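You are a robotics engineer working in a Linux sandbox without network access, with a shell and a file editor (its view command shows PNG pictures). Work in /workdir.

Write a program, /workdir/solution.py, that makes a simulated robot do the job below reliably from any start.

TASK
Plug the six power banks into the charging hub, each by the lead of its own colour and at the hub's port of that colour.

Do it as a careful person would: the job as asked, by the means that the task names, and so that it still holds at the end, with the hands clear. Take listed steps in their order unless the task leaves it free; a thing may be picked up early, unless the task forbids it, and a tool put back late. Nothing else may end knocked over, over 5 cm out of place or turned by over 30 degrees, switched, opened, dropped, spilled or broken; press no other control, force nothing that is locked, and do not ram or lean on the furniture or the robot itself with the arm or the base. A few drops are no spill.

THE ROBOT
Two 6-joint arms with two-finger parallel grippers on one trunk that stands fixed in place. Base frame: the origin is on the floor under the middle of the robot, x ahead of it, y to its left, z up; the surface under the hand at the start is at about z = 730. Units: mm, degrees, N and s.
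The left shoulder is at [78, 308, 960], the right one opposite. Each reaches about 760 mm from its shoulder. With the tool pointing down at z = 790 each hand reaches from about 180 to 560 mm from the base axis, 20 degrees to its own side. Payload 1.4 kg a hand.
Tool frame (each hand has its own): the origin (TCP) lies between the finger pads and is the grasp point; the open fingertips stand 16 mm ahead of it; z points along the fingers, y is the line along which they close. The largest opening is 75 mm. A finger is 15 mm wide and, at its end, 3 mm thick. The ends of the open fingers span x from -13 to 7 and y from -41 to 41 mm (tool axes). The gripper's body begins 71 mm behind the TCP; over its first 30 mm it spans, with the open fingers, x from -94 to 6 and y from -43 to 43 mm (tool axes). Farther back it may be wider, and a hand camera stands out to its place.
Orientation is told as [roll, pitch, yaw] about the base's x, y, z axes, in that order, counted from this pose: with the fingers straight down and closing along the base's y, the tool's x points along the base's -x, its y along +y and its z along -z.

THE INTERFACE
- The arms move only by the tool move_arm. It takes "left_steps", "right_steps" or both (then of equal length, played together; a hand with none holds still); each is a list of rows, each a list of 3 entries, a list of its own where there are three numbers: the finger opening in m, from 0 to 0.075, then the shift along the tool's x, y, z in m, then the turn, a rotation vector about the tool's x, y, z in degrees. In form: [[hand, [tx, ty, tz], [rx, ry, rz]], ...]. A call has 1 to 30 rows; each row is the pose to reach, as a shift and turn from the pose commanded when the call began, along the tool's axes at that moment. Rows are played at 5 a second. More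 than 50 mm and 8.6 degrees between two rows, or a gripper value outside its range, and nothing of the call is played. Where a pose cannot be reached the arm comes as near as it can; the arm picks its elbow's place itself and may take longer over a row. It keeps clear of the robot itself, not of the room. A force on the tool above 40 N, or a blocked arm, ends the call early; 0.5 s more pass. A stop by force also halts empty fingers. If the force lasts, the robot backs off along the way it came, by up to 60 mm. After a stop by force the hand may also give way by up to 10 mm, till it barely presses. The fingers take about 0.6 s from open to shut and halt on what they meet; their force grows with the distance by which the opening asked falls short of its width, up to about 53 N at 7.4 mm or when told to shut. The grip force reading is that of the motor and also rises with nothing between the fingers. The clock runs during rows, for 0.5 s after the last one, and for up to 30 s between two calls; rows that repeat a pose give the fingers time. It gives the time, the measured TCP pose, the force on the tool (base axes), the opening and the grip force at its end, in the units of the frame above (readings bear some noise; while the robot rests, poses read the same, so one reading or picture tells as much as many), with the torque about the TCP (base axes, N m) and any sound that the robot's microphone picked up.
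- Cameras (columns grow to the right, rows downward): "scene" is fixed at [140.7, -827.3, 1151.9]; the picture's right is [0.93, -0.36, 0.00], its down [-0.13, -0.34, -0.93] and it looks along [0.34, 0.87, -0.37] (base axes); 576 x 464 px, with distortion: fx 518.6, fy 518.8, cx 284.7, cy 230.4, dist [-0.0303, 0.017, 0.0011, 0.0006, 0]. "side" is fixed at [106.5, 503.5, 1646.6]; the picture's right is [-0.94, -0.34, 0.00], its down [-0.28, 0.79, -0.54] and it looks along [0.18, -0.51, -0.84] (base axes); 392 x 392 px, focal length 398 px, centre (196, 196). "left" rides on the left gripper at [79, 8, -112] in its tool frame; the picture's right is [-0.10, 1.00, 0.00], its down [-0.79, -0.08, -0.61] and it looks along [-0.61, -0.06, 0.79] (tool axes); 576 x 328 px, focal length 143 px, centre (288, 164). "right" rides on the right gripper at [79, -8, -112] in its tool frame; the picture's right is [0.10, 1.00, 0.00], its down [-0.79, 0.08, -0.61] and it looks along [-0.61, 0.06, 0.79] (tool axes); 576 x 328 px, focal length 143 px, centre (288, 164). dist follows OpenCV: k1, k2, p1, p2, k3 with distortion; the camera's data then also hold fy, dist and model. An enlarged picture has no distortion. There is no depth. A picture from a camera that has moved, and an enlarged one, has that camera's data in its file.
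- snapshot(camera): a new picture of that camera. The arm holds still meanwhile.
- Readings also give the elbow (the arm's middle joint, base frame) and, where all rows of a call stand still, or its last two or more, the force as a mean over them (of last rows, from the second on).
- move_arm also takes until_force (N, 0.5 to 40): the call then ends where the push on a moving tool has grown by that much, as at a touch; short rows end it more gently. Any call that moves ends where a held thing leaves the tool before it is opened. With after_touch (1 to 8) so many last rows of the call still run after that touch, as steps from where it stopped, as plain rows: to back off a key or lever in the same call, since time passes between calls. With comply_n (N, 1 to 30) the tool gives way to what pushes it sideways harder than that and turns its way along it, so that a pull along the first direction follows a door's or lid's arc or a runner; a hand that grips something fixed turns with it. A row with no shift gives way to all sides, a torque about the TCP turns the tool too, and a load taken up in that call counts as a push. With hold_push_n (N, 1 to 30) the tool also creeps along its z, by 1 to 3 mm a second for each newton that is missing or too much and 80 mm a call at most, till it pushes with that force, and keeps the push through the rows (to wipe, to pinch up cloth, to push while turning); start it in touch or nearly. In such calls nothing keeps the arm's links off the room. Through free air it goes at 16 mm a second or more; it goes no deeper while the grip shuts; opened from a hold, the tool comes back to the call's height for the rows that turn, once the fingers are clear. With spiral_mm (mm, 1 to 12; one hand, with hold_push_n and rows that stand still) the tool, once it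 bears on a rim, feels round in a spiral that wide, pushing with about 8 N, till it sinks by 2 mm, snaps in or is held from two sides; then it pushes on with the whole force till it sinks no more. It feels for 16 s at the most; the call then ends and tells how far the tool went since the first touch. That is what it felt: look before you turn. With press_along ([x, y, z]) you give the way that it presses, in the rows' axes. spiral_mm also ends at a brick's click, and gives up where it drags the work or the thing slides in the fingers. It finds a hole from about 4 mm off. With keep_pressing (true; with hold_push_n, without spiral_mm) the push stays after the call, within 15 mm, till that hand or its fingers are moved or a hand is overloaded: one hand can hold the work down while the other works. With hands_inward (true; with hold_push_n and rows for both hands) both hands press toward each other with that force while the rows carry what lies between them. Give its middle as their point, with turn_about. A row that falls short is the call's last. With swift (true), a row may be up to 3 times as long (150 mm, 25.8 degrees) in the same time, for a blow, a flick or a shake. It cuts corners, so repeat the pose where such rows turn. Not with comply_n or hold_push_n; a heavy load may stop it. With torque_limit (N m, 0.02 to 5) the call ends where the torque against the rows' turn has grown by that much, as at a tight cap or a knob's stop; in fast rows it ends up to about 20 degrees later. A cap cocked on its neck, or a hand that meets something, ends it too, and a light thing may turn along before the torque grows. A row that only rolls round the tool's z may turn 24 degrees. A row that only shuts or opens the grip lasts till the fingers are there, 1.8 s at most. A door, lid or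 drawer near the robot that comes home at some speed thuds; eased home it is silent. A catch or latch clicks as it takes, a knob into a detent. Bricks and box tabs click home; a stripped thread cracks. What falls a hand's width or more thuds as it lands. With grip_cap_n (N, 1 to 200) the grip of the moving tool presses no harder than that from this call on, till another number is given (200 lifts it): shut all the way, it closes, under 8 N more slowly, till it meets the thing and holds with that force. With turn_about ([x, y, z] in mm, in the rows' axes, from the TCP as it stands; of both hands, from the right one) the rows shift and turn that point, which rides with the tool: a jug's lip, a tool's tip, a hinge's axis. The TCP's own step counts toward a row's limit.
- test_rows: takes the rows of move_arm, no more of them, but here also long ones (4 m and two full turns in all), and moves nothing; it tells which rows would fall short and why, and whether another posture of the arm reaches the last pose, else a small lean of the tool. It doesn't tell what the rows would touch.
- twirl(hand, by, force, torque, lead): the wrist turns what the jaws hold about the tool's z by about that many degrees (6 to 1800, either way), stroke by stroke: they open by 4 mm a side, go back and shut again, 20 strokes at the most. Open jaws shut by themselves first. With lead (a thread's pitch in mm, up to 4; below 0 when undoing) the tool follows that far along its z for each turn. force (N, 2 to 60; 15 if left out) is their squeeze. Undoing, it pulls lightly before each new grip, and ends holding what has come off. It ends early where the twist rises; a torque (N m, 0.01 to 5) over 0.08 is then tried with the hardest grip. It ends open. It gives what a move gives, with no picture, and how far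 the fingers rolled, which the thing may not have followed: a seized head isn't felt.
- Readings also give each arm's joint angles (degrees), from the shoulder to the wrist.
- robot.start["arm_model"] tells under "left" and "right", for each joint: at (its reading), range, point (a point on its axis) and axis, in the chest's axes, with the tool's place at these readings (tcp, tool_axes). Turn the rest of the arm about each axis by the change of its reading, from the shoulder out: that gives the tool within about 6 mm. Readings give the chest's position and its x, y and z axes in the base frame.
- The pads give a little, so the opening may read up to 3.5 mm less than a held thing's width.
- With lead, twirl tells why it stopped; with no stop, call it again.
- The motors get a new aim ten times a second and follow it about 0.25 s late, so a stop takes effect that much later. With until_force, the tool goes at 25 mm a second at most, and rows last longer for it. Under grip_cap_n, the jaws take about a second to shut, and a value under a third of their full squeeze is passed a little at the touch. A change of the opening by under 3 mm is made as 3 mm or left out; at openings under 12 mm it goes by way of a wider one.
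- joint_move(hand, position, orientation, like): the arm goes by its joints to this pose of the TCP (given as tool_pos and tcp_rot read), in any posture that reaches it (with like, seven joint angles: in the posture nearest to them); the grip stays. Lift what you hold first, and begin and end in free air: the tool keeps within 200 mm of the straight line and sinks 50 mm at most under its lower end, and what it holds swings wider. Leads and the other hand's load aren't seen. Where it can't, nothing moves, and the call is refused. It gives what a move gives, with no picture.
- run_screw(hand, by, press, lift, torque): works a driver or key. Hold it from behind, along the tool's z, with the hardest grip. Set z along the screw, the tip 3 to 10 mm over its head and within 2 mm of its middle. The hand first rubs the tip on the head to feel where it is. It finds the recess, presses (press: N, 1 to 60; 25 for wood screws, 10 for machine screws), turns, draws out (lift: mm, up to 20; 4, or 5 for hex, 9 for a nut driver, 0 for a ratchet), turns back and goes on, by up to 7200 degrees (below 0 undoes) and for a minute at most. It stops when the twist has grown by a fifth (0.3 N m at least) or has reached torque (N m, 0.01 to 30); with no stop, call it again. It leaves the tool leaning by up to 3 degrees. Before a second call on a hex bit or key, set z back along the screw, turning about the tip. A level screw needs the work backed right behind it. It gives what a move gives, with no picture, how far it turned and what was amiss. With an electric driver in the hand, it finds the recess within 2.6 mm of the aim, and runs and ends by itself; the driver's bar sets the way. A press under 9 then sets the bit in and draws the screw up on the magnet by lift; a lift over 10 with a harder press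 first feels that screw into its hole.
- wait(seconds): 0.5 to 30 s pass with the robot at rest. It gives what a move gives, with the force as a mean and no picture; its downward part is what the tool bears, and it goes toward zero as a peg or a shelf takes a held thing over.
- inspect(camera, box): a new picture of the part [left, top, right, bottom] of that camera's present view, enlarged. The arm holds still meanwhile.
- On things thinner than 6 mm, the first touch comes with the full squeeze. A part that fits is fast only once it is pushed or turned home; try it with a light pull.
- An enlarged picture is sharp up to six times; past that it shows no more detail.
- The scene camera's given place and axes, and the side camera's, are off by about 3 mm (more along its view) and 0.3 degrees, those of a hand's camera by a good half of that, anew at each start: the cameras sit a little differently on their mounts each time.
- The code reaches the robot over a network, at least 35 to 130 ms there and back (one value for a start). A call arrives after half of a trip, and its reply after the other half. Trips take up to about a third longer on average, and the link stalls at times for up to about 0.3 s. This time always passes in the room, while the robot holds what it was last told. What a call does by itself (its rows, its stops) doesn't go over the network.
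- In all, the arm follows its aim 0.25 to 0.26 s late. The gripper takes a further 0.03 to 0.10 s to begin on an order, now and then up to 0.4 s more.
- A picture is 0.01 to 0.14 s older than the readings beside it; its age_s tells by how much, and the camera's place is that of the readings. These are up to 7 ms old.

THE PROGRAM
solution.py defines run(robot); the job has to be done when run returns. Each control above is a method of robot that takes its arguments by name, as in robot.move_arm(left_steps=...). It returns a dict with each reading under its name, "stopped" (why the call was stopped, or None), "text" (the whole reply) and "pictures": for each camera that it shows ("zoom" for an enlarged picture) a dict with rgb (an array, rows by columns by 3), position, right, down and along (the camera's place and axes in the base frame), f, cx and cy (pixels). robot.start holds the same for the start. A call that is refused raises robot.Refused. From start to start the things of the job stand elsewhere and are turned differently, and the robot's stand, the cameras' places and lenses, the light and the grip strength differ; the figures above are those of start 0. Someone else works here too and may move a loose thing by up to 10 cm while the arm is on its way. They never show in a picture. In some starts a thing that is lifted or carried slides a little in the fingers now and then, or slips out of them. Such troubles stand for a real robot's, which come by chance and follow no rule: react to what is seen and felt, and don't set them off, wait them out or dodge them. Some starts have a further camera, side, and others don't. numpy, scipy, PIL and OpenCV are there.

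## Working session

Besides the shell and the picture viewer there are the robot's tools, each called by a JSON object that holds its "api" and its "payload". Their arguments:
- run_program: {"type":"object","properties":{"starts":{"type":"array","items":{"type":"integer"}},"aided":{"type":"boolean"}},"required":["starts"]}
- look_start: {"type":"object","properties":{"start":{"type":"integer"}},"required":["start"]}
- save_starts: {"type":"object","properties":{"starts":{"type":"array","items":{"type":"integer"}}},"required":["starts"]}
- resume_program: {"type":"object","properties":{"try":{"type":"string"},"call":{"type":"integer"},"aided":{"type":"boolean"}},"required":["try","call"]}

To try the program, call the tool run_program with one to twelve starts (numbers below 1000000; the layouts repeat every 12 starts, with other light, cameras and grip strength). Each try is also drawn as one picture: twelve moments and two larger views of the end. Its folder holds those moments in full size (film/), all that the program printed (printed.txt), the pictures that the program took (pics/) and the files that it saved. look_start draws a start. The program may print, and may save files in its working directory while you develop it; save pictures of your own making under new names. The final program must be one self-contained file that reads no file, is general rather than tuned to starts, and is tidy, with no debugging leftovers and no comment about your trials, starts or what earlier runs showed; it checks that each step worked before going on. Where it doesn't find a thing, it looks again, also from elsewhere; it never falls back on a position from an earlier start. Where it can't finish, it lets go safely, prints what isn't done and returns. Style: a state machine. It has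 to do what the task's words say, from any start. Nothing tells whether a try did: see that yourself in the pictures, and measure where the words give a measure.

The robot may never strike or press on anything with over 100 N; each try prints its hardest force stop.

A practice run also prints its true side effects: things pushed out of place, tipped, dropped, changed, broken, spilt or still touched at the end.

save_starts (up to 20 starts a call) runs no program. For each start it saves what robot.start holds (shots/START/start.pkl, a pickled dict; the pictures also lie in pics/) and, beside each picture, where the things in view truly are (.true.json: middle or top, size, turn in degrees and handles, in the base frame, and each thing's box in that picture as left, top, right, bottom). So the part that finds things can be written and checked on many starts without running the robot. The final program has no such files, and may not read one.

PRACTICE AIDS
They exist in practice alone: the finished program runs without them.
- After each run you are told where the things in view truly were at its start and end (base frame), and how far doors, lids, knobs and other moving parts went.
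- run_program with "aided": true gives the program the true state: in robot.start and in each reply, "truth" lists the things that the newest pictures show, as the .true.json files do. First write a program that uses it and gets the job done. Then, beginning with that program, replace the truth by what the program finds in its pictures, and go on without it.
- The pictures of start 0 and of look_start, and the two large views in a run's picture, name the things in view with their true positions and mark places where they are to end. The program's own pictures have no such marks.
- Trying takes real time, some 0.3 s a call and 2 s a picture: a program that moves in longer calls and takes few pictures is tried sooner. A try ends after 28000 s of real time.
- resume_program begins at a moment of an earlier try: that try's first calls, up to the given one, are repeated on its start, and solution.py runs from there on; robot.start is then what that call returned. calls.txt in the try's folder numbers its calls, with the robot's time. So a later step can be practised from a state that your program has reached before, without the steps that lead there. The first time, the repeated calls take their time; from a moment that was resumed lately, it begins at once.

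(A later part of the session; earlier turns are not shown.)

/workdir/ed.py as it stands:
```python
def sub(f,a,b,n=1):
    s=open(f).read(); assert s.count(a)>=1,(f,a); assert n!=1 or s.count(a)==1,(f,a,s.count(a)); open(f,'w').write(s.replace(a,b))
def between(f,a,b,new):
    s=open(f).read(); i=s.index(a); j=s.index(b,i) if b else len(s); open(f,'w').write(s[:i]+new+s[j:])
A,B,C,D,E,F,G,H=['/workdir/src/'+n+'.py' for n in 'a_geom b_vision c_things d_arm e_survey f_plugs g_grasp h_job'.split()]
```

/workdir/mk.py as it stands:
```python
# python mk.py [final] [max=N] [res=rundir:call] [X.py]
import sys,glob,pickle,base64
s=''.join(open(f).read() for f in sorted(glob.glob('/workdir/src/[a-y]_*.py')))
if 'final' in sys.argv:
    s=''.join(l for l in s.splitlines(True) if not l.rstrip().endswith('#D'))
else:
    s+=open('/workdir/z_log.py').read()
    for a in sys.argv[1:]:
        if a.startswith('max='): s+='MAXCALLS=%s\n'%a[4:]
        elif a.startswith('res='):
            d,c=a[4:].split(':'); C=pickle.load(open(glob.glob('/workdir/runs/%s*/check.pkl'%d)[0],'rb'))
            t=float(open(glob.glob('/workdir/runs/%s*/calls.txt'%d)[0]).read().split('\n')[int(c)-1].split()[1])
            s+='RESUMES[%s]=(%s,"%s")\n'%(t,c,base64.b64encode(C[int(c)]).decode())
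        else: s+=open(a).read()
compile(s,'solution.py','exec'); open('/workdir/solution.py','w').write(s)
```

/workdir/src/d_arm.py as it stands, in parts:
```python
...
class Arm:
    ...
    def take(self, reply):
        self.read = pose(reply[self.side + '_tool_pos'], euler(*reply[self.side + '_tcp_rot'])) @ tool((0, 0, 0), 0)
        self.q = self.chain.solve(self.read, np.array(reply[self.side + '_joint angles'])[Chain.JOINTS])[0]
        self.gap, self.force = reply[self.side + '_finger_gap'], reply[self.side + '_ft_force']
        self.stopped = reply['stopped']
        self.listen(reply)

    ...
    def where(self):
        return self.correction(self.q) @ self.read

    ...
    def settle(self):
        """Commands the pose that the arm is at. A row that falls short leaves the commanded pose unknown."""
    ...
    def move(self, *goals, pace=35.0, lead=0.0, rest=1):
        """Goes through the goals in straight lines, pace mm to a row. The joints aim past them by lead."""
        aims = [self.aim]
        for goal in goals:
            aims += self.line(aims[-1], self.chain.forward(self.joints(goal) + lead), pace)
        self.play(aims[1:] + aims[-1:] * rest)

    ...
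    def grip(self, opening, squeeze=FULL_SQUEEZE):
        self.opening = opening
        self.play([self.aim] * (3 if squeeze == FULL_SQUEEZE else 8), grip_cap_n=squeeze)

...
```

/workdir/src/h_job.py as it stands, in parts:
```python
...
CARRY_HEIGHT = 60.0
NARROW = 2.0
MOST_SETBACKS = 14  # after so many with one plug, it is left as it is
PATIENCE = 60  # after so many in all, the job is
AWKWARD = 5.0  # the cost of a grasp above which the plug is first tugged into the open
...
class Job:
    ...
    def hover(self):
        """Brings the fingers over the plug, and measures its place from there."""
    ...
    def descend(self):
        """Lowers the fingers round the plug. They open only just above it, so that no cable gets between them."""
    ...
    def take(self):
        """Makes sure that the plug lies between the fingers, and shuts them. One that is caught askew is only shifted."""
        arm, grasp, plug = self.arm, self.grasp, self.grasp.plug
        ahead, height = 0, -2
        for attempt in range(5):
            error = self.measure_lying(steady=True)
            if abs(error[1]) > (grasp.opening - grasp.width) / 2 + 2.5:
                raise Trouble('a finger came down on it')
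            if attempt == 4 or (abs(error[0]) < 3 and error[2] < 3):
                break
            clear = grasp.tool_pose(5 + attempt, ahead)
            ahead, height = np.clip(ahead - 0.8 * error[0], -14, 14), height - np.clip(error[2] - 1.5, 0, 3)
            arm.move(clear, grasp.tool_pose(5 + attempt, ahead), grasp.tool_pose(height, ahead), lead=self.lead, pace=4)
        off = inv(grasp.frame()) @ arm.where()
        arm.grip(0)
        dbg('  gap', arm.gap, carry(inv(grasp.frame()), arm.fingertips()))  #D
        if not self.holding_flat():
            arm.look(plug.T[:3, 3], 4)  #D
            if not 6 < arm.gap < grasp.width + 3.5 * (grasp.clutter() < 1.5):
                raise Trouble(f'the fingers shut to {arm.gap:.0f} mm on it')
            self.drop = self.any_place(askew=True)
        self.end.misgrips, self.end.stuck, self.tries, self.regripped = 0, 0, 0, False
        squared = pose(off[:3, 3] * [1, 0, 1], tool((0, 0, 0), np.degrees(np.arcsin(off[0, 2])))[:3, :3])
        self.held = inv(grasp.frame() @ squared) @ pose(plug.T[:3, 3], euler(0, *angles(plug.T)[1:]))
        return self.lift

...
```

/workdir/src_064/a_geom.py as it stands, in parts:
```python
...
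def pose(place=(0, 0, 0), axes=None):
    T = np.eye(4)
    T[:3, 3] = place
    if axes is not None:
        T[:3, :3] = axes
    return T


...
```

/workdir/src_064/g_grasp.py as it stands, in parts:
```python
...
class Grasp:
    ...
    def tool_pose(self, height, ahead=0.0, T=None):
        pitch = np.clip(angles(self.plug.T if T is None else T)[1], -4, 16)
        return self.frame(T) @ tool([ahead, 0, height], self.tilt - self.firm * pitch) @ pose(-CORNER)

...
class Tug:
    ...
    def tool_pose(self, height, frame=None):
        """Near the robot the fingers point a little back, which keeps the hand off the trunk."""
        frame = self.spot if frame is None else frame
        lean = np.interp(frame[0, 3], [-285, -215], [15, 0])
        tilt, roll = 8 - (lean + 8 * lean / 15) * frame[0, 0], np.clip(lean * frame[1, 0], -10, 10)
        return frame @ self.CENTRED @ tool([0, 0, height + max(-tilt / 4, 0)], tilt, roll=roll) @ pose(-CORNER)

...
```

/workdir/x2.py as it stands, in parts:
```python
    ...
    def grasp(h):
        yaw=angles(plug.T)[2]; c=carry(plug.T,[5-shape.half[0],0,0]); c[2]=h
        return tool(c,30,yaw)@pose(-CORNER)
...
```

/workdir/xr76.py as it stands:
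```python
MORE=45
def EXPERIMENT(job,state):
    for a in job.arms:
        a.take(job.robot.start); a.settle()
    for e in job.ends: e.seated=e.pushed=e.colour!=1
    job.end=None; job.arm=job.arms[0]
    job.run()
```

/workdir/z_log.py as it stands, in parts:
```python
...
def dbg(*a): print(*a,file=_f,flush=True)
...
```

```bash
cd /workdir && cut -c1-170 runs/069_start76/out.txt
```

```text
> scan  @24 778s
choose o oL(-131,221,-23):0.0 oS(-113,261,-22):-0.0
> study orange large plug @26 779s
  study [-130.4 220.7 4.3] [0.1 -0.7 -23.3] 1.51 #2
  grasp left firm tilt 41 play 14 sweep 0 cost 1.0 snag 0 shove 0 
  lying 0.90 [-4.3 -0.1 3.2] 7.5 [0.3 0.4 -22.6] corner [7.4 1.5 48.2] f [0.0 -1.0 0.9] #4
  err [0.4 0.1 0.8]
  lying 0.82 [1.1 -1.7 -2.7] 4.8 [0.1 0.3 -22.9] corner [-4.5 0.6 1.2] f [-3.5 0.1 5.7] #5
  lying 0.92 [-0.6 -1.0 0.1] 4.9 [0.0 0.4 -22.6] corner [-4.1 0.3 1.0] f [-8.8 2.1 13.8] #6
  lying 0.88 [-0.1 0.0 0.3] 5.2 [0.0 0.8 -22.8] corner [-3.6 0.2 0.5] f [-10.6 3.2 14.9] #7
  lying 0.84 [-0.1 -0.3 -0.1] 5.1 [-0.0 0.7 -22.8] corner [-3.3 0.4 0.6] f [-11.8 3.5 17.0] #8
  lying 0.87 [1.0 -0.0 -0.1] 5.0 [-0.0 0.6 -22.8] corner [-4.0 0.1 0.6] f [-13.9 3.9 21.7] #9
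   ! 799.9 stopped in row 1 (left hand): the force on the tool passed its limit at 40 N (the readings are from after the stop); the commanded pose is now the measured one
TROUBLE the left arm was stopped: stopped in row 1 (left hand): the force on the tool passed its limit at 40 N (the readings are from after the stop); the commanded pose 
> scan  @48 803s
choose o oL(-129,219,-21):0.0 oS(-114,260,-27):-0.0
> study orange large plug @50 805s
  study [-127.5 221.1 4.4] [0.3 -0.6 -21.2] 1.53 #12
  grasp left firm tilt 41 play 9 sweep 0 cost 1.4 snag 0 shove 0 
  lying 0.87 [-4.2 -0.5 3.0] 7.4 [0.1 0.6 -20.7] corner [4.9 1.1 48.1] f [-0.6 -0.7 1.2] #14
  err [-0.7 0.0 -0.1]
  lying 0.84 [-0.4 -2.3 -2.0] 5.4 [-0.0 0.4 -20.7] corner [-1.5 2.0 0.6] f [-1.9 1.9 5.8] #15
  gap 14.8 [-1.2 1.6 0.8]
> offer  @64 820s
  held 0.77 [-0.8 -0.7 0.5] [0.0 -1.6 0.1] gap 14.8 seat [0.7 -0.7 -0.1 0.0 -1.8 0.1] #17
MAXCALLS
real 68s cpu 5s calls 68 sim 826
```

```bash
cd /workdir && cat > ed63.py <<'E'
from ed import *
sub(H,'''        """Makes sure that the plug lies between the fingers, and shuts them. One that is caught askew is only shifted."""
''','''        """Makes sure that the plug lies between the fingers, and shuts them. One that is caught askew is only shifted.

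        To set them anew they come off the table first. The harder they bear on it, the higher they must aim for that.
        """
''')
sub(H,'''            if attempt == 4 or (abs(error[0]) < 3 and error[2] < 3):
                break
            clear = grasp.tool_pose(5 + attempt, ahead)
            ahead, height = np.clip(ahead - 0.8 * error[0], -14, 14), height - np.clip(error[2] - 1.5, 0, 3)
            arm.move(clear, grasp.tool_pose(5 + attempt, ahead), grasp.tool_pose(height, ahead), lead=self.lead, pace=4)
''','''            if attempt == 4 or (abs(error[0]) < 3 and (error[2] < 3 or height == DEEPEST)):
                break
            rise = 5 + attempt + np.clip(arm.force[2] - 5, 0, 10)
            clear = grasp.tool_pose(rise, ahead)
            ahead, height = np.clip(ahead - 0.8 * error[0], -14, 14), max(height - np.clip(error[2] - 1.5, 0, 3), DEEPEST)
            arm.move(clear, grasp.tool_pose(rise, ahead), grasp.tool_pose(height, ahead), lead=self.lead, pace=4)
''')
sub(H,'''NARROW = 2.0
''','''NARROW = 2.0
DEEPEST = -6.0  # how far below a plug's underside the soft arm may aim its fingertips
''')
E
python ed63.py && sed -i 's/MORE=45/MORE=26/' xr76.py && python mk.py res=068_start76:22 xr76.py
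```

```text
(no output)
```

{"api": "resume_program", "payload": {"try": "065_start76", "call": 599}}

```text
start 76: the program ran to its end; ended at 806 s after 27 calls; force stops 0; side effects: loan orange large is still touched; picture: runs/070_start76/film.png
truly, at the start (base frame, mm): orange lead middle [296.0, 288.0, 732.0]; orange large plug middle [400.0, 220.0, 734.0], turned -113.0 degrees; orange small plug middle [417.0, 261.0, 734.0], turned -113.0 degrees; red lead middle [271.0, 121.0, 732.0]; red large plug middle [393.0, 144.0, 734.0], turned -90.0 degrees; red small plug middle [393.0, 100.0, 734.0], turned -90.0 degrees; blue lead middle [382.0, 77.0, 734.0]; blue large plug middle [499.0, 113.0, 734.0], turned -62.0 degrees; blue small plug middle [479.0, 152.0, 734.0], turned -62.0 degrees; yellow lead middle [357.0, 10.0, 732.0]; yellow large plug middle [478.0, -15.0, 734.0], turned -112.0 degrees; yellow small plug middle [462.0, -56.0, 734.0], turned -112.0 degrees; purple lead middle [334.0, -215.0, 732.0]; purple large plug middle [449.0, -182.0, 734.0], turned -69.0 degrees; purple small plug middle [436.0, -139.0, 734.0], turned -59.0 degrees; green lead middle [286.0, -306.0, 732.0]
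truly, at the end (base frame, mm): orange lead middle [388.0, 47.0, 742.0]; orange large plug middle [510.0, -91.0, 764.0], turned -90.0 degrees; orange small plug middle [421.0, 242.0, 735.0], turned -29.0 degrees; red lead middle [433.0, 142.0, 747.0]; red large plug middle [518.0, 18.0, 764.0], turned -90.0 degrees; red small plug middle [517.0, 265.0, 764.0], turned -90.0 degrees; blue lead middle [434.0, -59.0, 746.0]; blue large plug middle [517.0, 54.0, 764.0], turned -90.0 degrees; blue small plug middle [518.0, -174.0, 764.0], turned -90.0 degrees; yellow lead middle [427.0, 59.0, 747.0]; yellow large plug middle [518.0, -54.0, 764.0], turned -90.0 degrees; yellow small plug middle [518.0, 175.0, 764.0], turned -90.0 degrees; purple lead middle [435.0, -140.0, 748.0]; purple large plug middle [518.0, -18.0, 764.0], turned -90.0 degrees; purple small plug middle [518.0, -265.0, 764.0], turned -90.0 degrees; green lead middle [408.0, 152.0, 746.0]
```

```bash
cd /workdir && cut -c1-170 $(ls -d runs/* | tail -1)/out.txt
```

```text
> scan  @24 778s
choose o oL(-132,220,-22):0.1 oS(-114,261,-20):-0.0
> study orange large plug @26 779s
  study [-130.4 220.5 4.3] [-0.2 -0.5 -23.1] 1.48 #2
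  grasp left firm tilt 41 play 14 sweep 0 cost 1.0 snag 0 shove 0 
  lying 0.90 [-4.4 0.3 3.4] 7.6 [0.1 0.8 -22.7] corner [8.0 1.5 48.0] f [-0.2 -1.2 1.3] #4
  err [-1.8 -0.6 -0.3]
  lying 0.88 [0.7 -1.1 -2.4] 5.3 [-0.0 0.6 -22.1] corner [-1.0 1.5 1.1] f [-0.3 0.4 1.3] #5
  gap 14.8 [-0.9 1.6 1.1]
> offer  @39 793s
  held 0.74 [0.1 -0.6 0.6] [-0.1 -1.3 0.1] gap 14.8 seat [1.1 -0.6 -0.5 -0.1 -1.5 0.1] #7
  bank blue [29.0 -0.9]
  sighted True #8
MAXCALLS
real 60s cpu 3s calls 49 sim 806
```

```bash
cd /workdir && cat > xr76b.py <<'E'
MORE=120
def EXPERIMENT(job,state):
    for a in job.arms:
        a.take(job.robot.start); a.settle()
    for e in job.ends: e.seated=e.pushed=e.colour!=1
    job.end=None; job.arm=job.arms[0]
    s=job.scan
    while s.__name__!='hover': s=s()
    for off in (-4,-3,-6,-4,5):
        dbg('OFFSET',off)
        try:
            job.hover(); g=job.grasp; spot=g.spot
            g.spot=pose([off,0,0])@spot; job.descend(); g.spot=spot
            job.take(); dbg('  after grip f',np.array(job.arm.force))
        except Trouble as t: dbg('TROUBLE',t)
        job.arm.grip(30); job.arm.move(pose([0,0,60])@job.arm.where(),pace=15)
E
python mk.py res=068_start76:22 xr76b.py
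```

```text
(no output)
```

{"api": "resume_program", "payload": {"try": "065_start76", "call": 599}}

```text
start 76: the program ran to its end; ended at 872 s after 80 calls; force stops 0; side effects: none; picture: runs/071_start76/film.png
truly, at the start (base frame, mm): orange lead middle [296.0, 288.0, 732.0]; orange large plug middle [400.0, 220.0, 734.0], turned -113.0 degrees; orange small plug middle [417.0, 261.0, 734.0], turned -113.0 degrees; red lead middle [271.0, 121.0, 732.0]; red large plug middle [393.0, 144.0, 734.0], turned -90.0 degrees; red small plug middle [393.0, 100.0, 734.0], turned -90.0 degrees; blue lead middle [382.0, 77.0, 734.0]; blue large plug middle [499.0, 113.0, 734.0], turned -62.0 degrees; blue small plug middle [479.0, 152.0, 734.0], turned -62.0 degrees; yellow lead middle [357.0, 10.0, 732.0]; yellow large plug middle [478.0, -15.0, 734.0], turned -112.0 degrees; yellow small plug middle [462.0, -56.0, 734.0], turned -112.0 degrees; purple lead middle [334.0, -215.0, 732.0]; purple large plug middle [449.0, -182.0, 734.0], turned -69.0 degrees; purple small plug middle [436.0, -139.0, 734.0], turned -59.0 degrees; green lead middle [286.0, -306.0, 732.0]
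truly, at the end (base frame, mm): orange lead middle [297.0, 286.0, 732.0]; orange large plug middle [401.0, 216.0, 734.0], turned -111.0 degrees; orange small plug middle [417.0, 261.0, 734.0], turned -113.0 degrees; red lead middle [433.0, 142.0, 747.0]; red large plug middle [518.0, 18.0, 764.0], turned -90.0 degrees; red small plug middle [517.0, 265.0, 764.0], turned -90.0 degrees; blue lead middle [434.0, -59.0, 747.0]; blue large plug middle [517.0, 54.0, 764.0], turned -90.0 degrees; blue small plug middle [518.0, -174.0, 764.0], turned -90.0 degrees; yellow lead middle [427.0, 59.0, 747.0]; yellow large plug middle [518.0, -54.0, 764.0], turned -90.0 degrees; yellow small plug middle [518.0, 175.0, 764.0], turned -90.0 degrees; purple lead middle [435.0, -140.0, 748.0]; purple large plug middle [518.0, -18.0, 764.0], turned -90.0 degrees; purple small plug middle [518.0, -265.0, 764.0], turned -90.0 degrees; green lead middle [408.0, 152.0, 747.0]
```

```bash
cd /workdir && sed 's/lying \([0-9.]*\) \[[^]]*\] \([-0-9.]*\) \[[^]]*\]/z \2/' $(ls -d runs/* | tail -1)/out.txt | cut -c1-130
```

```text
choose o oL(-132,220,-22):0.1 oS(-114,261,-20):-0.0
  study [-130.4 220.5 4.3] [-0.2 -0.4 -23.1] 1.48 #2
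  grasp left firm tilt 41 play 14 sweep 0 cost 1.0 snag 0 shove 0 
OFFSET -4
  z 7.7 corner [7.3 1.1 47.8] f [-0.3 -1.0 1.1] #4
  err [0.4 -0.6 1.3]
  z 5.8 corner [-4.6 0.7 0.4] f [-1.1 0.2 4.6] #5
  z 5.3 corner [-5.2 1.0 0.6] f [-7.6 1.7 11.4] #6
  z 5.3 corner [3.7 1.2 0.5] f [-6.4 2.2 10.6] #7
  z 5.2 corner [4.6 1.3 0.7] f [-2.5 1.1 6.3] #8
  z 5.2 corner [0.7 1.5 0.5] f [-2.6 0.7 7.4] #9
  gap 14.8 [0.9 1.4 0.6]
  after grip f [-1.4 -0.4 4.5]
OFFSET -3
  z 7.8 corner [3.0 -1.2 48.8] f [0.5 0.2 0.6] #11
  err [1.2 -0.4 0.8]
  z 5.6 corner [-2.8 1.3 0.5] f [0.9 0.0 1.3] #12
  gap 14.8 [-2.7 0.4 0.2]
  after grip f [0.2 0.2 2.6]
OFFSET -6
  z 8.5 corner [2.3 3.5 51.1] f [-0.8 0.7 1.8] #14
  err [-0.1 -0.2 -1.1]
  z 6.1 corner [-8.1 0.2 0.4] f [-2.6 1.6 5.6] #15
  z 5.6 corner [-9.0 0.1 0.5] f [-11.7 6.2 19.4] #16
  z 6.2 corner [12.1 -1.0 -0.1] f [-5.4 2.1 13.1] #17
  z 6.0 corner [2.8 -2.9 0.3] f [-4.3 0.8 8.1] #18
  gap 14.8 [4.0 -2.7 0.3]
  after grip f [-2.2 0.1 5.0]
OFFSET -4
  z 8.1 corner [4.0 3.9 50.3] f [-0.4 0.0 1.3] #20
  err [-0.3 1.3 -0.2]
  z 5.7 corner [-7.0 2.4 0.5] f [0.4 0.0 1.7] #21
  z 5.3 corner [-7.4 2.0 0.8] f [-10.0 6.4 16.1] #22
  z 5.4 corner [7.0 -1.0 0.6] f [-4.2 2.0 10.3] #23
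  z 5.4 corner [6.0 -0.8 0.7] f [-3.4 0.8 6.9] #24
  z 5.4 corner [1.1 -1.3 0.7] f [-3.6 0.8 8.0] #25
  gap 14.8 [2.1 -1.4 1.1]
  after grip f [0.1 -0.1 2.7]
OFFSET 5
  z 7.6 corner [4.8 2.5 50.0] f [0.4 -0.9 1.6] #27
  err [-2.4 -0.1 -0.5]
  z 5.4 corner [1.0 1.3 0.4] f [-2.1 0.7 6.4] #28
  gap 14.8 [2.8 1.8 0.8]
  after grip f [-1.9 0.6 2.1]
real 120s cpu 4s calls 102 sim 872
```

```bash
cd /workdir && python - <<'E'
from ed import *
sub(H,"rise = 5 + attempt + np.clip(arm.force[2] - 5, 0, 10)","rise = (5 if grasp.sweep else 10) + attempt + np.clip(arm.force[2] - 5, 0, 8)")
E
python mk.py res=068_start76:22 xr76b.py
```

```text
(no output)
```

{"api": "resume_program", "payload": {"try": "065_start76", "call": 599}}

```text
start 76: the program ran to its end; ended at 861 s after 73 calls; force stops 0; side effects: none; picture: runs/072_start76/film.png
truly, at the start (base frame, mm): orange lead middle [296.0, 288.0, 732.0]; orange large plug middle [400.0, 220.0, 734.0], turned -113.0 degrees; orange small plug middle [417.0, 261.0, 734.0], turned -113.0 degrees; red lead middle [271.0, 121.0, 732.0]; red large plug middle [393.0, 144.0, 734.0], turned -90.0 degrees; red small plug middle [393.0, 100.0, 734.0], turned -90.0 degrees; blue lead middle [382.0, 77.0, 734.0]; blue large plug middle [499.0, 113.0, 734.0], turned -62.0 degrees; blue small plug middle [479.0, 152.0, 734.0], turned -62.0 degrees; yellow lead middle [357.0, 10.0, 732.0]; yellow large plug middle [478.0, -15.0, 734.0], turned -112.0 degrees; yellow small plug middle [462.0, -56.0, 734.0], turned -112.0 degrees; purple lead middle [334.0, -215.0, 732.0]; purple large plug middle [449.0, -182.0, 734.0], turned -69.0 degrees; purple small plug middle [436.0, -139.0, 734.0], turned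 -59.0 degrees; green lead middle [286.0, -306.0, 732.0]
truly, at the end (base frame, mm): orange lead middle [300.0, 288.0, 732.0]; orange large plug middle [408.0, 221.0, 734.0], turned -114.0 degrees; orange small plug middle [417.0, 261.0, 734.0], turned -113.0 degrees; red lead middle [433.0, 142.0, 747.0]; red large plug middle [518.0, 18.0, 764.0], turned -90.0 degrees; red small plug middle [517.0, 265.0, 764.0], turned -90.0 degrees; blue lead middle [434.0, -59.0, 747.0]; blue large plug middle [517.0, 54.0, 764.0], turned -90.0 degrees; blue small plug middle [518.0, -174.0, 764.0], turned -90.0 degrees; yellow lead middle [427.0, 59.0, 747.0]; yellow large plug middle [518.0, -54.0, 764.0], turned -90.0 degrees; yellow small plug middle [518.0, 175.0, 764.0], turned -90.0 degrees; purple lead middle [435.0, -140.0, 748.0]; purple large plug middle [518.0, -18.0, 764.0], turned -90.0 degrees; purple small plug middle [518.0, -265.0, 764.0], turned -90.0 degrees; green lead middle [408.0, 152.0, 747.0]
```

```bash
cd /workdir && sed 's/lying \([0-9.]*\) \[[^]]*\] \([-0-9.]*\) \[[^]]*\]/z \2/' $(ls -d runs/* | tail -1)/out.txt | cut -c1-130
```

```text
choose o oL(-131,220,-23):0.0 oS(-114,261,-22):-0.0
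  study [-130.6 220.7 4.3] [0.2 -0.8 -23.2] 1.48 #2
  grasp left firm tilt 41 play 14 sweep 0 cost 1.0 snag 0 shove 0 
OFFSET -4
  z 7.1 corner [7.1 1.2 48.7] f [-0.5 -1.1 1.3] #4
  err [-0.3 -0.2 0.7]
  z 5.3 corner [-5.3 1.4 0.9] f [-2.2 -0.2 5.7] #5
  z 5.1 corner [-0.9 2.4 0.9] f [-6.2 2.8 11.9] #6
  gap 14.8 [2.4 3.7 1.1]
  after grip f [-2.0 0.0 5.2]
OFFSET -3
  z 7.9 corner [1.7 -2.8 50.8] f [0.7 1.4 2.7] #8
  err [-0.7 -0.4 -1.8]
  z 5.5 corner [-6.9 -1.8 0.8] f [-3.0 0.2 6.4] #9
  z 5.2 corner [1.2 1.0 0.9] f [-4.6 1.5 8.9] #10
  gap 14.8 [1.5 0.7 0.9]
  after grip f [-2.7 1.0 5.4]
OFFSET -6
  z 7.3 corner [2.4 0.3 50.4] f [1.0 -0.4 0.6] #12
  err [1.3 0.2 -0.7]
  z 5.6 corner [-5.0 -0.0 0.8] f [-0.6 -0.3 4.1] #13
  z 4.9 corner [-1.7 1.3 0.9] f [-7.1 3.0 12.5] #14
  gap 14.8 [1.4 2.4 1.5]
  after grip f [-2.9 1.0 4.7]
OFFSET -4
  z 8.0 corner [3.3 -0.7 50.6] f [0.0 -0.2 0.5] #16
  err [0.1 -0.5 -1.1]
  z 5.6 corner [-5.6 -1.9 0.6] f [-1.8 -0.3 4.6] #17
  z 5.2 corner [-0.5 0.4 0.5] f [-6.4 1.8 10.5] #18
  gap 14.8 [0.5 0.5 0.8]
  after grip f [-4.1 1.3 7.3]
OFFSET 5
  z 7.6 corner [2.4 -2.7 49.5] f [-0.3 -0.8 0.9] #20
  err [-3.8 0.5 -2.4]
  err [1.1 1.9 0.9]
  z 5.4 corner [6.2 2.3 0.5] f [-0.7 -0.1 2.9] #21
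  z 5.6 corner [-3.9 0.2 0.7] f [-1.0 0.5 5.7] #22
  z 5.5 corner [-4.0 0.8 0.5] f [-5.0 2.3 8.8] #23
  z 5.2 corner [-2.7 1.3 0.9] f [-5.1 2.5 9.6] #24
  gap 14.8 [-0.9 1.0 1.0]
  after grip f [-2.2 0.7 3.6]
real 105s cpu 3s calls 95 sim 861
```

```bash
cd /workdir && python mk.py final && python lint.py; awk 'length>122' solution.py; python dry.py 2>&1 | tail -1; diff final_064.py solution.py; cp -r src src_073; cp solution.py final_073.py
```

```text
unused local path arm
attrs never read set()
undefined set()
{'scan': 15, 'choose': 14, 'study': 10, 'T: it is not where it was seen': 1, 'recover': 11, 'trace': 11, 'pinch': 10, 'T: its cable is not where it w': 8, 'hover': 2, 'descend': 2, 'take': 2, 'lift': 2, 'pull': 2, 'T: its cable slipped out of th': 2, 'shift': 1}
467c467
<         self.gap = reply[self.side + '_finger_gap']
---
>         self.gap, self.force = reply[self.side + '_finger_gap'], reply[self.side + '_ft_force']
1114a1115
> DEEPEST = -6.0  # how far below a plug's underside the soft arm may aim its fingertips
1821c1822,1825
<         """Makes sure that the plug lies between the fingers, and shuts them. One that is caught askew is only shifted."""
---
>         """Makes sure that the plug lies between the fingers, and shuts them. One that is caught askew is only shifted.
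> 
>         To set them anew they come off the table first. The harder they bear on it, the higher they must aim for that.
>         """
1828c1832
<             if attempt == 4 or (abs(error[0]) < 3 and error[2] < 3):
---
>             if attempt == 4 or (abs(error[0]) < 3 and (error[2] < 3 or height == DEEPEST)):
1830,1832c1834,1837
<             clear = grasp.tool_pose(5 + attempt, ahead)
<             ahead, height = np.clip(ahead - 0.8 * error[0], -14, 14), height - np.clip(error[2] - 1.5, 0, 3)
<             arm.move(clear, grasp.tool_pose(5 + attempt, ahead), grasp.tool_pose(height, ahead), lead=self.lead, pace=4)
---
>             rise = (5 if grasp.sweep else 10) + attempt + np.clip(arm.force[2] - 5, 0, 8)
>             clear = grasp.tool_pose(rise, ahead)
>             ahead, height = np.clip(ahead - 0.8 * error[0], -14, 14), max(height - np.clip(error[2] - 1.5, 0, 3), DEEPEST)
>             arm.move(clear, grasp.tool_pose(rise, ahead), grasp.tool_pose(height, ahead), lead=self.lead, pace=4)
```

{"api": "run_program", "payload": {"starts": [77,78,79,80,81,82]}}

```text
start 77: the program ran to its end; ended at 779 s after 623 calls; force stops 0; side effects: none; picture: runs/073_start77/film.png
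truly, at the start (base frame, mm): orange lead middle [239.0, 294.0, 732.0]; orange large plug middle [361.0, 270.0, 734.0], turned -91.0 degrees; orange small plug middle [361.0, 314.0, 734.0], turned -91.0 degrees; red lead middle [288.0, 166.0, 732.0]; red large plug middle [396.0, 227.0, 734.0], turned -71.0 degrees; red small plug middle [410.0, 186.0, 734.0], turned -71.0 degrees; blue lead middle [368.0, 87.0, 732.0]; blue large plug middle [489.0, 60.0, 734.0], turned -92.0 degrees; blue small plug middle [491.0, 104.0, 734.0], turned -92.0 degrees; yellow lead middle [326.0, 16.0, 732.0]; yellow large plug middle [450.0, 6.0, 734.0], turned -105.0 degrees; yellow small plug middle [439.0, -36.0, 734.0], turned -105.0 degrees; purple lead middle [344.0, -177.0, 734.0]; purple large plug middle [460.0, -136.0, 734.0], turned -64.0 degrees; purple small plug middle [440.0, -97.0, 734.0], turned -62.0 degrees; green lead middle [270.0, -218.0, 732.0]
truly, at the end (base frame, mm): orange lead middle [409.0, -103.0, 747.0]; orange large plug middle [517.0, -40.0, 764.0], turned -90.0 degrees; orange small plug middle [517.0, -170.0, 764.0], turned -90.0 degrees; red lead middle [433.0, 191.0, 747.0]; red large plug middle [518.0, 68.0, 764.0], turned -90.0 degrees; red small plug middle [518.0, 315.0, 764.0], turned -90.0 degrees; blue lead middle [427.0, -10.0, 747.0]; blue large plug middle [518.0, 104.0, 764.0], turned -90.0 degrees; blue small plug middle [517.0, -125.0, 764.0], turned -90.0 degrees; yellow lead middle [429.0, 111.0, 745.0]; yellow large plug middle [518.0, -4.0, 764.0], turned -90.0 degrees; yellow small plug middle [518.0, 225.0, 764.0], turned -90.0 degrees; purple lead middle [433.0, -90.0, 746.0]; purple large plug middle [518.0, 32.0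, 764.0], turned -90.0 degrees; purple small plug middle [515.0, -215.0, 764.0], turned -91.0 degrees; green lead middle [408.0, 203.0, 746.0]
All six banks are plugged into the hub.

start 78: the program ran to its end; ended at 986 s after 732 calls; force stops 0; side effects: none; picture: runs/073_start78/film.png
truly, at the start (base frame, mm): orange lead middle [273.0, 305.0, 732.0]; orange large plug middle [394.0, 335.0, 734.0], turned -66.0 degrees; orange small plug middle [376.0, 375.0, 734.0], turned -66.0 degrees; red lead middle [256.0, 165.0, 732.0]; red large plug middle [378.0, 193.0, 734.0], turned -87.0 degrees; red small plug middle [378.0, 149.0, 734.0], turned -87.0 degrees; blue lead middle [373.0, 150.0, 732.0]; blue large plug middle [497.0, 137.0, 734.0], turned -86.0 degrees; blue small plug middle [493.0, 180.0, 734.0], turned -86.0 degrees; yellow lead middle [290.0, 56.0, 732.0]; yellow large plug middle [413.0, 75.0, 734.0], turned -91.0 degrees; yellow small plug middle [412.0, 31.0, 734.0], turned -91.0 degrees; purple lead middle [305.0, -83.0, 732.0]; purple large plug middle [424.0, -50.0, 734.0], turned -64.0 degrees; purple small plug middle [405.0, -11.0, 734.0], turned -64.0 degrees; green lead middle [329.0, -182.0, 732.0]
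truly, at the end (base frame, mm): orange lead middle [409.0, -53.0, 747.0]; orange large plug middle [517.0, 10.0, 764.0], turned -90.0 degrees; orange small plug middle [517.0, -120.0, 764.0], turned -90.0 degrees; red lead middle [433.0, 242.0, 746.0]; red large plug middle [517.0, 118.0, 764.0], turned -90.0 degrees; red small plug middle [517.0, 365.0, 764.0], turned -90.0 degrees; blue lead middle [429.0, 40.0, 745.0]; blue large plug middle [517.0, 154.0, 764.0], turned -90.0 degrees; blue small plug middle [517.0, -75.0, 764.0], turned -90.0 degrees; yellow lead middle [427.0, 160.0, 747.0]; yellow large plug middle [517.0, 46.0, 764.0], turned -90.0 degrees; yellow small plug middle [516.0, 275.0, 764.0], turned -90.0 degrees; purple lead middle [433.0, -43.0, 750.0]; purple large plug middle [517.0, 82.0, 764.0], turned -90.0 degrees; purple small plug middle [517.0, -164.0, 764.0], turned -91.0 degrees; green lead middle [408.0, 252.0, 746.0]
All six banks are plugged into the hub.

start 79: the program ran to its end; ended at 927 s after 657 calls; force stops 0; side effects: none; picture: runs/073_start79/film.png
truly, at the start (base frame, mm): orange lead middle [286.0, 275.0, 732.0]; orange large plug middle [408.0, 255.0, 734.0], turned -89.0 degrees; orange small plug middle [407.0, 299.0, 734.0], turned -89.0 degrees; red lead middle [263.0, 188.0, 734.0]; red large plug middle [387.0, 220.0, 734.0], turned -87.0 degrees; red small plug middle [382.0, 174.0, 735.0], turned -86.0 degrees; blue lead middle [318.0, 160.0, 733.0]; blue large plug middle [419.0, 86.0, 734.0], turned -116.0 degrees; blue small plug middle [437.0, 126.0, 734.0], turned -116.0 degrees; yellow lead middle [365.0, 31.0, 732.0]; yellow large plug middle [486.0, 3.0, 734.0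], turned -113.0 degrees; yellow small plug middle [468.0, -37.0, 734.0], turned -113.0 degrees; purple lead middle [340.0, -87.0, 732.0]; purple large plug middle [454.0, -135.0, 734.0], turned -102.0 degrees; purple small plug middle [464.0, -92.0, 734.0], turned -103.0 degrees; green lead middle [257.0, -192.0, 732.0]
truly, at the end (base frame, mm): orange lead middle [410.0, -106.0, 746.0]; orange large plug middle [518.0, -40.0, 764.0], turned -90.0 degrees; orange small plug middle [518.0, -170.0, 764.0], turned -90.0 degrees; red lead middle [436.0, 190.0, 744.0]; red large plug middle [517.0, 68.0, 764.0], turned -90.0 degrees; red small plug middle [517.0, 315.0, 764.0], turned -90.0 degrees; blue lead middle [429.0, -11.0, 745.0]; blue large plug middle [517.0, 104.0, 764.0], turned -90.0 degrees; blue small plug middle [518.0, -124.0, 764.0], turned -90.0 degrees; yellow lead middle [426.0, 110.0, 746.0]; yellow large plug middle [518.0, -4.0, 764.0], turned -90.0 degrees; yellow small plug middle [517.0, 225.0, 764.0], turned -90.0 degrees; purple lead middle [434.0, -91.0, 747.0]; purple large plug middle [518.0, 32.0, 764.0], turned -90.0 degrees; purple small plug middle [517.0, -215.0, 764.0], turned -90.0 degrees; green lead middle [451.0, 224.0, 751.0]
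All six banks are plugged into the hub.

start 80: the program ran to its end; ended at 1135 s after 976 calls; force stops 1, the hardest at 40 N; side effects: none; picture: runs/073_start80/film.png
truly, at the start (base frame, mm): orange lead middle [267.0, 190.0, 732.0]; orange large plug middle [384.0, 232.0, 734.0], turned -60.0 degrees; orange small plug middle [361.0, 270.0, 734.0], turned -60.0 degrees; red lead middle [359.0, 219.0, 734.0]; red large plug middle [481.0, 232.0, 734.0], turned -95.0 degrees; red small plug middle [477.0, 188.0, 734.0], turned -95.0 degrees; blue lead middle [324.0, 7.0, 732.0]; blue large plug middle [441.0, 48.0, 734.0], turned -61.0 degrees; blue small plug middle [419.0, 86.0, 734.0], turned -61.0 degrees; yellow lead middle [303.0, -101.0, 732.0]; yellow large plug middle [416.0, -48.0, 734.0], turned -75.0 degrees; yellow small plug middle [427.0, -91.0, 734.0], turned -75.0 degrees; purple lead middle [378.0, -66.0, 733.0]; purple large plug middle [498.0, -88.0, 734.0], turned -88.0 degrees; purple small plug middle [496.0, -44.0, 734.0], turned -88.0 degrees; green lead middle [351.0, -176.0, 732.0]
truly, at the end (base frame, mm): orange lead middle [409.0, -152.0, 748.0]; orange large plug middle [517.0, -90.0, 763.0], turned -90.0 degrees; orange small plug middle [518.0, -220.0, 764.0], turned -90.0 degrees; red lead middle [437.0, 144.0, 753.0]; red large plug middle [518.0, 18.0, 764.0], turned -90.0 degrees; red small plug middle [516.0, 265.0, 764.0], turned -89.0 degrees; blue lead middle [427.0, -58.0, 748.0]; blue large plug middle [517.0, 54.0, 764.0], turned -90.0 degrees; blue small plug middle [518.0, -175.0, 764.0], turned -90.0 degrees; yellow lead middle [426.0, 60.0, 744.0]; yellow large plug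 middle [517.0, -54.0, 763.0], turned -91.0 degrees; yellow small plug middle [517.0, 174.0, 764.0], turned -89.0 degrees; purple lead middle [416.0, -143.0, 747.0]; purple large plug middle [517.0, -18.0, 764.0], turned 90.0 degrees; purple small plug middle [518.0, -265.0, 764.0], turned 90.0 degrees; green lead middle [409.0, 157.0, 745.0]
blue small plug: it is not where it was seen
blue small plug: it is not where it was seen
red large plug: the left arm was stopped: stopped in row 10 (left hand): the force on the tool passed its limit at 40 N (the readings are from after the stop); the commanded pose is now the measured one
All six banks are plugged into the hub.

start 81: the program ran to its end; ended at 854 s after 678 calls; force stops 0; side effects: none; picture: runs/073_start81/film.png
truly, at the start (base frame, mm): orange lead middle [255.0, 303.0, 732.0]; orange large plug middle [369.0, 255.0, 734.0], turned -103.0 degrees; orange small plug middle [378.0, 298.0, 734.0], turned -103.0 degrees; red lead middle [255.0, 134.0, 733.0]; red large plug middle [382.0, 147.0, 734.0], turned -96.0 degrees; red small plug middle [371.0, 90.0, 734.0], turned -95.0 degrees; blue lead middle [357.0, 88.0, 732.0]; blue large plug middle [481.0, 95.0, 734.0], turned -77.0 degrees; blue small plug middle [470.0, 138.0, 734.0], turned -78.0 degrees; yellow lead middle [316.0, -43.0, 734.0]; yellow large plug middle [410.0, 26.0, 735.0], turned -66.0 degrees; yellow small plug middle [432.0, 8.0, 735.0], turned -61.0 degrees; purple lead middle [371.0, -34.0, 733.0]; purple large plug middle [473.0, -103.0, 734.0], turned -115.0 degrees; purple small plug middle [492.0, -63.0, 734.0], turned -115.0 degrees; green lead middle [248.0, -208.0, 732.0]
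truly, at the end (base frame, mm): orange lead middle [409.0, -104.0, 747.0]; orange large plug middle [518.0, -40.0, 764.0], turned -90.0 degrees; orange small plug middle [516.0, -171.0, 764.0], turned -90.0 degrees; red lead middle [434.0, 192.0, 746.0]; red large plug middle [517.0, 68.0, 764.0], turned -90.0 degrees; red small plug middle [518.0, 314.0, 764.0], turned -90.0 degrees; blue lead middle [428.0, -11.0, 747.0]; blue large plug middle [518.0, 104.0, 764.0], turned -90.0 degrees; blue small plug middle [517.0, -125.0, 764.0], turned -90.0 degrees; yellow lead middle [427.0, 111.0, 748.0]; yellow large plug middle [517.0, -4.0, 764.0], turned -90.0 degrees; yellow small plug middle [517.0, 225.0, 764.0], turned -90.0 degrees; purple lead middle [436.0, -92.0, 746.0]; purple large plug middle [518.0, 32.0, 764.0], turned -90.0 degrees; purple small plug middle [517.0, -215.0, 764.0], turned -90.0 degrees; green lead middle [408.0, 202.0, 747.0]
All six banks are plugged into the hub.

start 82: the program ran to its end; ended at 1027 s after 737 calls; force stops 0; side effects: none; picture: runs/073_start82/film.png
truly, at the start (base frame, mm): orange lead middle [367.0, 261.0, 732.0]; orange large plug middle [489.0, 278.0, 734.0], turned -73.0 degrees; orange small plug middle [477.0, 320.0, 734.0], turned -72.0 degrees; red lead middle [284.0, 209.0, 733.0]; red large plug middle [402.0, 195.0, 735.0], turned -109.0 degrees; red small plug middle [398.0, 152.0, 734.0], turned -108.0 degrees; blue lead middle [354.0, 60.0, 735.0]; blue large plug middle [478.0, 73.0, 734.0], turned -75.0 degrees; blue small plug middle [464.0, 116.0, 734.0], turned -75.0 degrees; yellow lead middle [321.0, 41.0, 732.0]; yellow large plug middle [445.0, 9.0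, 734.0], turned -114.0 degrees; yellow small plug middle [417.0, -33.0, 734.0], turned -109.0 degrees; purple lead middle [332.0, -36.0, 734.0]; purple large plug middle [415.0, -129.0, 734.0], turned -128.0 degrees; purple small plug middle [441.0, -94.0, 734.0], turned -128.0 degrees; green lead middle [297.0, -274.0, 733.0]
truly, at the end (base frame, mm): orange lead middle [410.0, -101.0, 747.0]; orange large plug middle [518.0, -40.0, 764.0], turned -90.0 degrees; orange small plug middle [517.0, -170.0, 764.0], turned -90.0 degrees; red lead middle [434.0, 191.0, 746.0]; red large plug middle [517.0, 68.0, 764.0], turned -90.0 degrees; red small plug middle [518.0, 315.0, 764.0], turned -89.0 degrees; blue lead middle [428.0, -11.0, 744.0]; blue large plug middle [517.0, 104.0, 764.0], turned -90.0 degrees; blue small plug middle [517.0, -125.0, 764.0], turned -90.0 degrees; yellow lead middle [429.0, 109.0, 746.0]; yellow large plug middle [518.0, -4.0, 764.0], turned -90.0 degrees; yellow small plug middle [518.0, 225.0, 764.0], turned -90.0 degrees; purple lead middle [433.0, -92.0, 748.0]; purple large plug middle [518.0, 32.0, 764.0], turned -90.0 degrees; purple small plug middle [517.0, -215.0, 764.0], turned -90.0 degrees; green lead middle [408.0, 203.0, 746.0]
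purple large plug: it is not where it was seen
All six banks are plugged into the hub.
```

```bash
cd /workdir && cmp solution.py final_073.py && echo same; python e63.py 073_start{77,78,79,80,81,82} && cp v/m.png v/banks.png && python e61.py 073_start77:50 073_start78:100 073_start79:50 073_start80:0 073_start81:50 073_start82:50 && cp v/m.png v/green.png; ls -la v/banks.png v/green.png
```

```text
same
-rw-r--r-- 1 agent agent 572013 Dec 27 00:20 v/banks.png
-rw-r--r-- 1 agent agent 364790 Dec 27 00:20 v/green.png
```

View /workdir/v/banks.png

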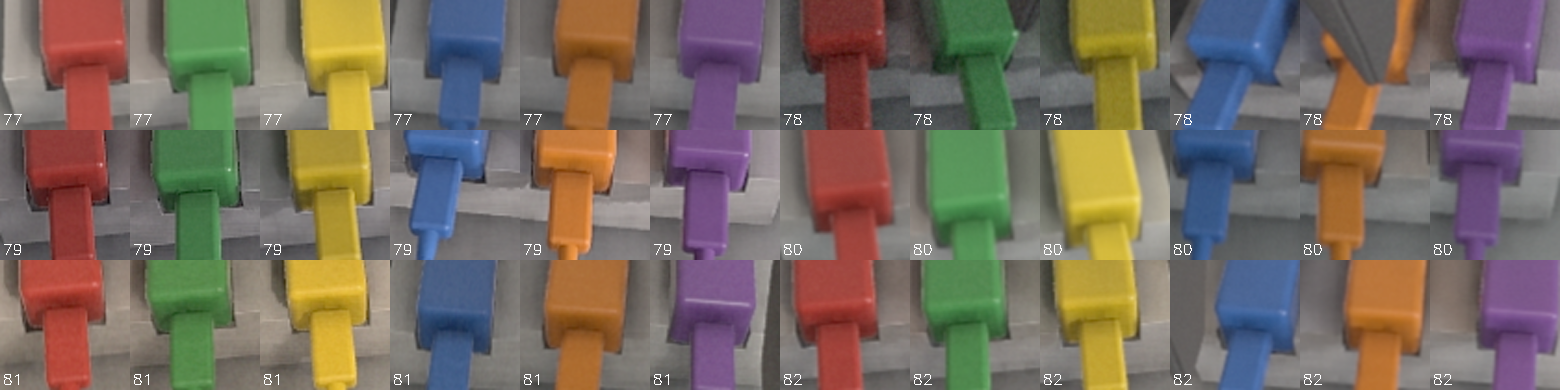

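View /workdir/v/green.png

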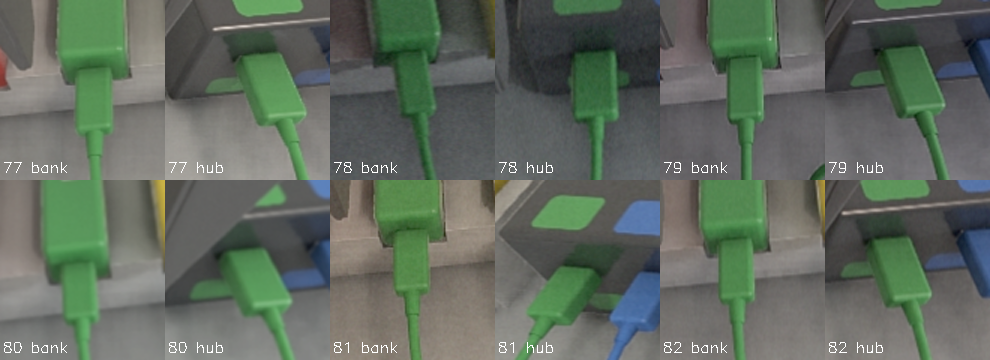

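```bash
cd /workdir && python e62.py 073_start80:0:-18 && cp v/m.png v/p80.png; ls runs/073_start79/ runs/073_start79/film | head -40; cat e62.py | head -50
```

```text
runs/073_start79/:
calls.txt
film
film.png
pics
printed.txt
solution.py

runs/073_start79/film:
00_0s.png
01_36s.png
02_79s.png
03_117s.png
04_166s.png
05_229s.png
06_287s.png
07_398s.png
08_552s.png
09_680s.png
10_797s.png
11_927s.png
# e62.py RUN:huby:porty .. : all late zoom pictures that show that port, enlarged
from dev import *
ims=[]
for a in sys.argv[1:]:
    r,hy,y=a.split(':'); hy=float(hy); y=float(y)
    fs=sorted(glob.glob(rundir(r)+'/pics/*_zoom.json'),key=lambda f:int(f.split('/')[-1].split('_')[0]))
    P=np.array([527,hy+y,764.]); n=0
    for f in fs[::-1][:45]:
        j=json.load(open(f))
        d=P-j['position']; u=np.array([d@j['right'],d@j['down']])/(d@j['along'])*j['f']+[j['cx'],j['cy']]
        if d@j['along']<0 or not(40<u[0]<536 and 40<u[1]<288): continue
        im=np.array(Image.open(f[:-4]+'png').convert('RGB'))
        w=int(70*j['f']/(d@j['along']))
        c=cv2.getRectSubPix(im,(w,w),tuple(map(float,u)))
        c=cv2.resize(c[::-1,::-1],(300,300),interpolation=cv2.INTER_CUBIC)
        c=(255*(c/255.)**.75).astype(np.uint8)
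        cv2.putText(c,r[-2:]+' #'+f.split('/')[-1].split('_')[0]+' f%d d%d'%(j['f'],d@j['along']),(2,292),0,.5,(255,255,255)); ims.append(c); n+=1
        if n==8: break
sheet(ims,4)
```

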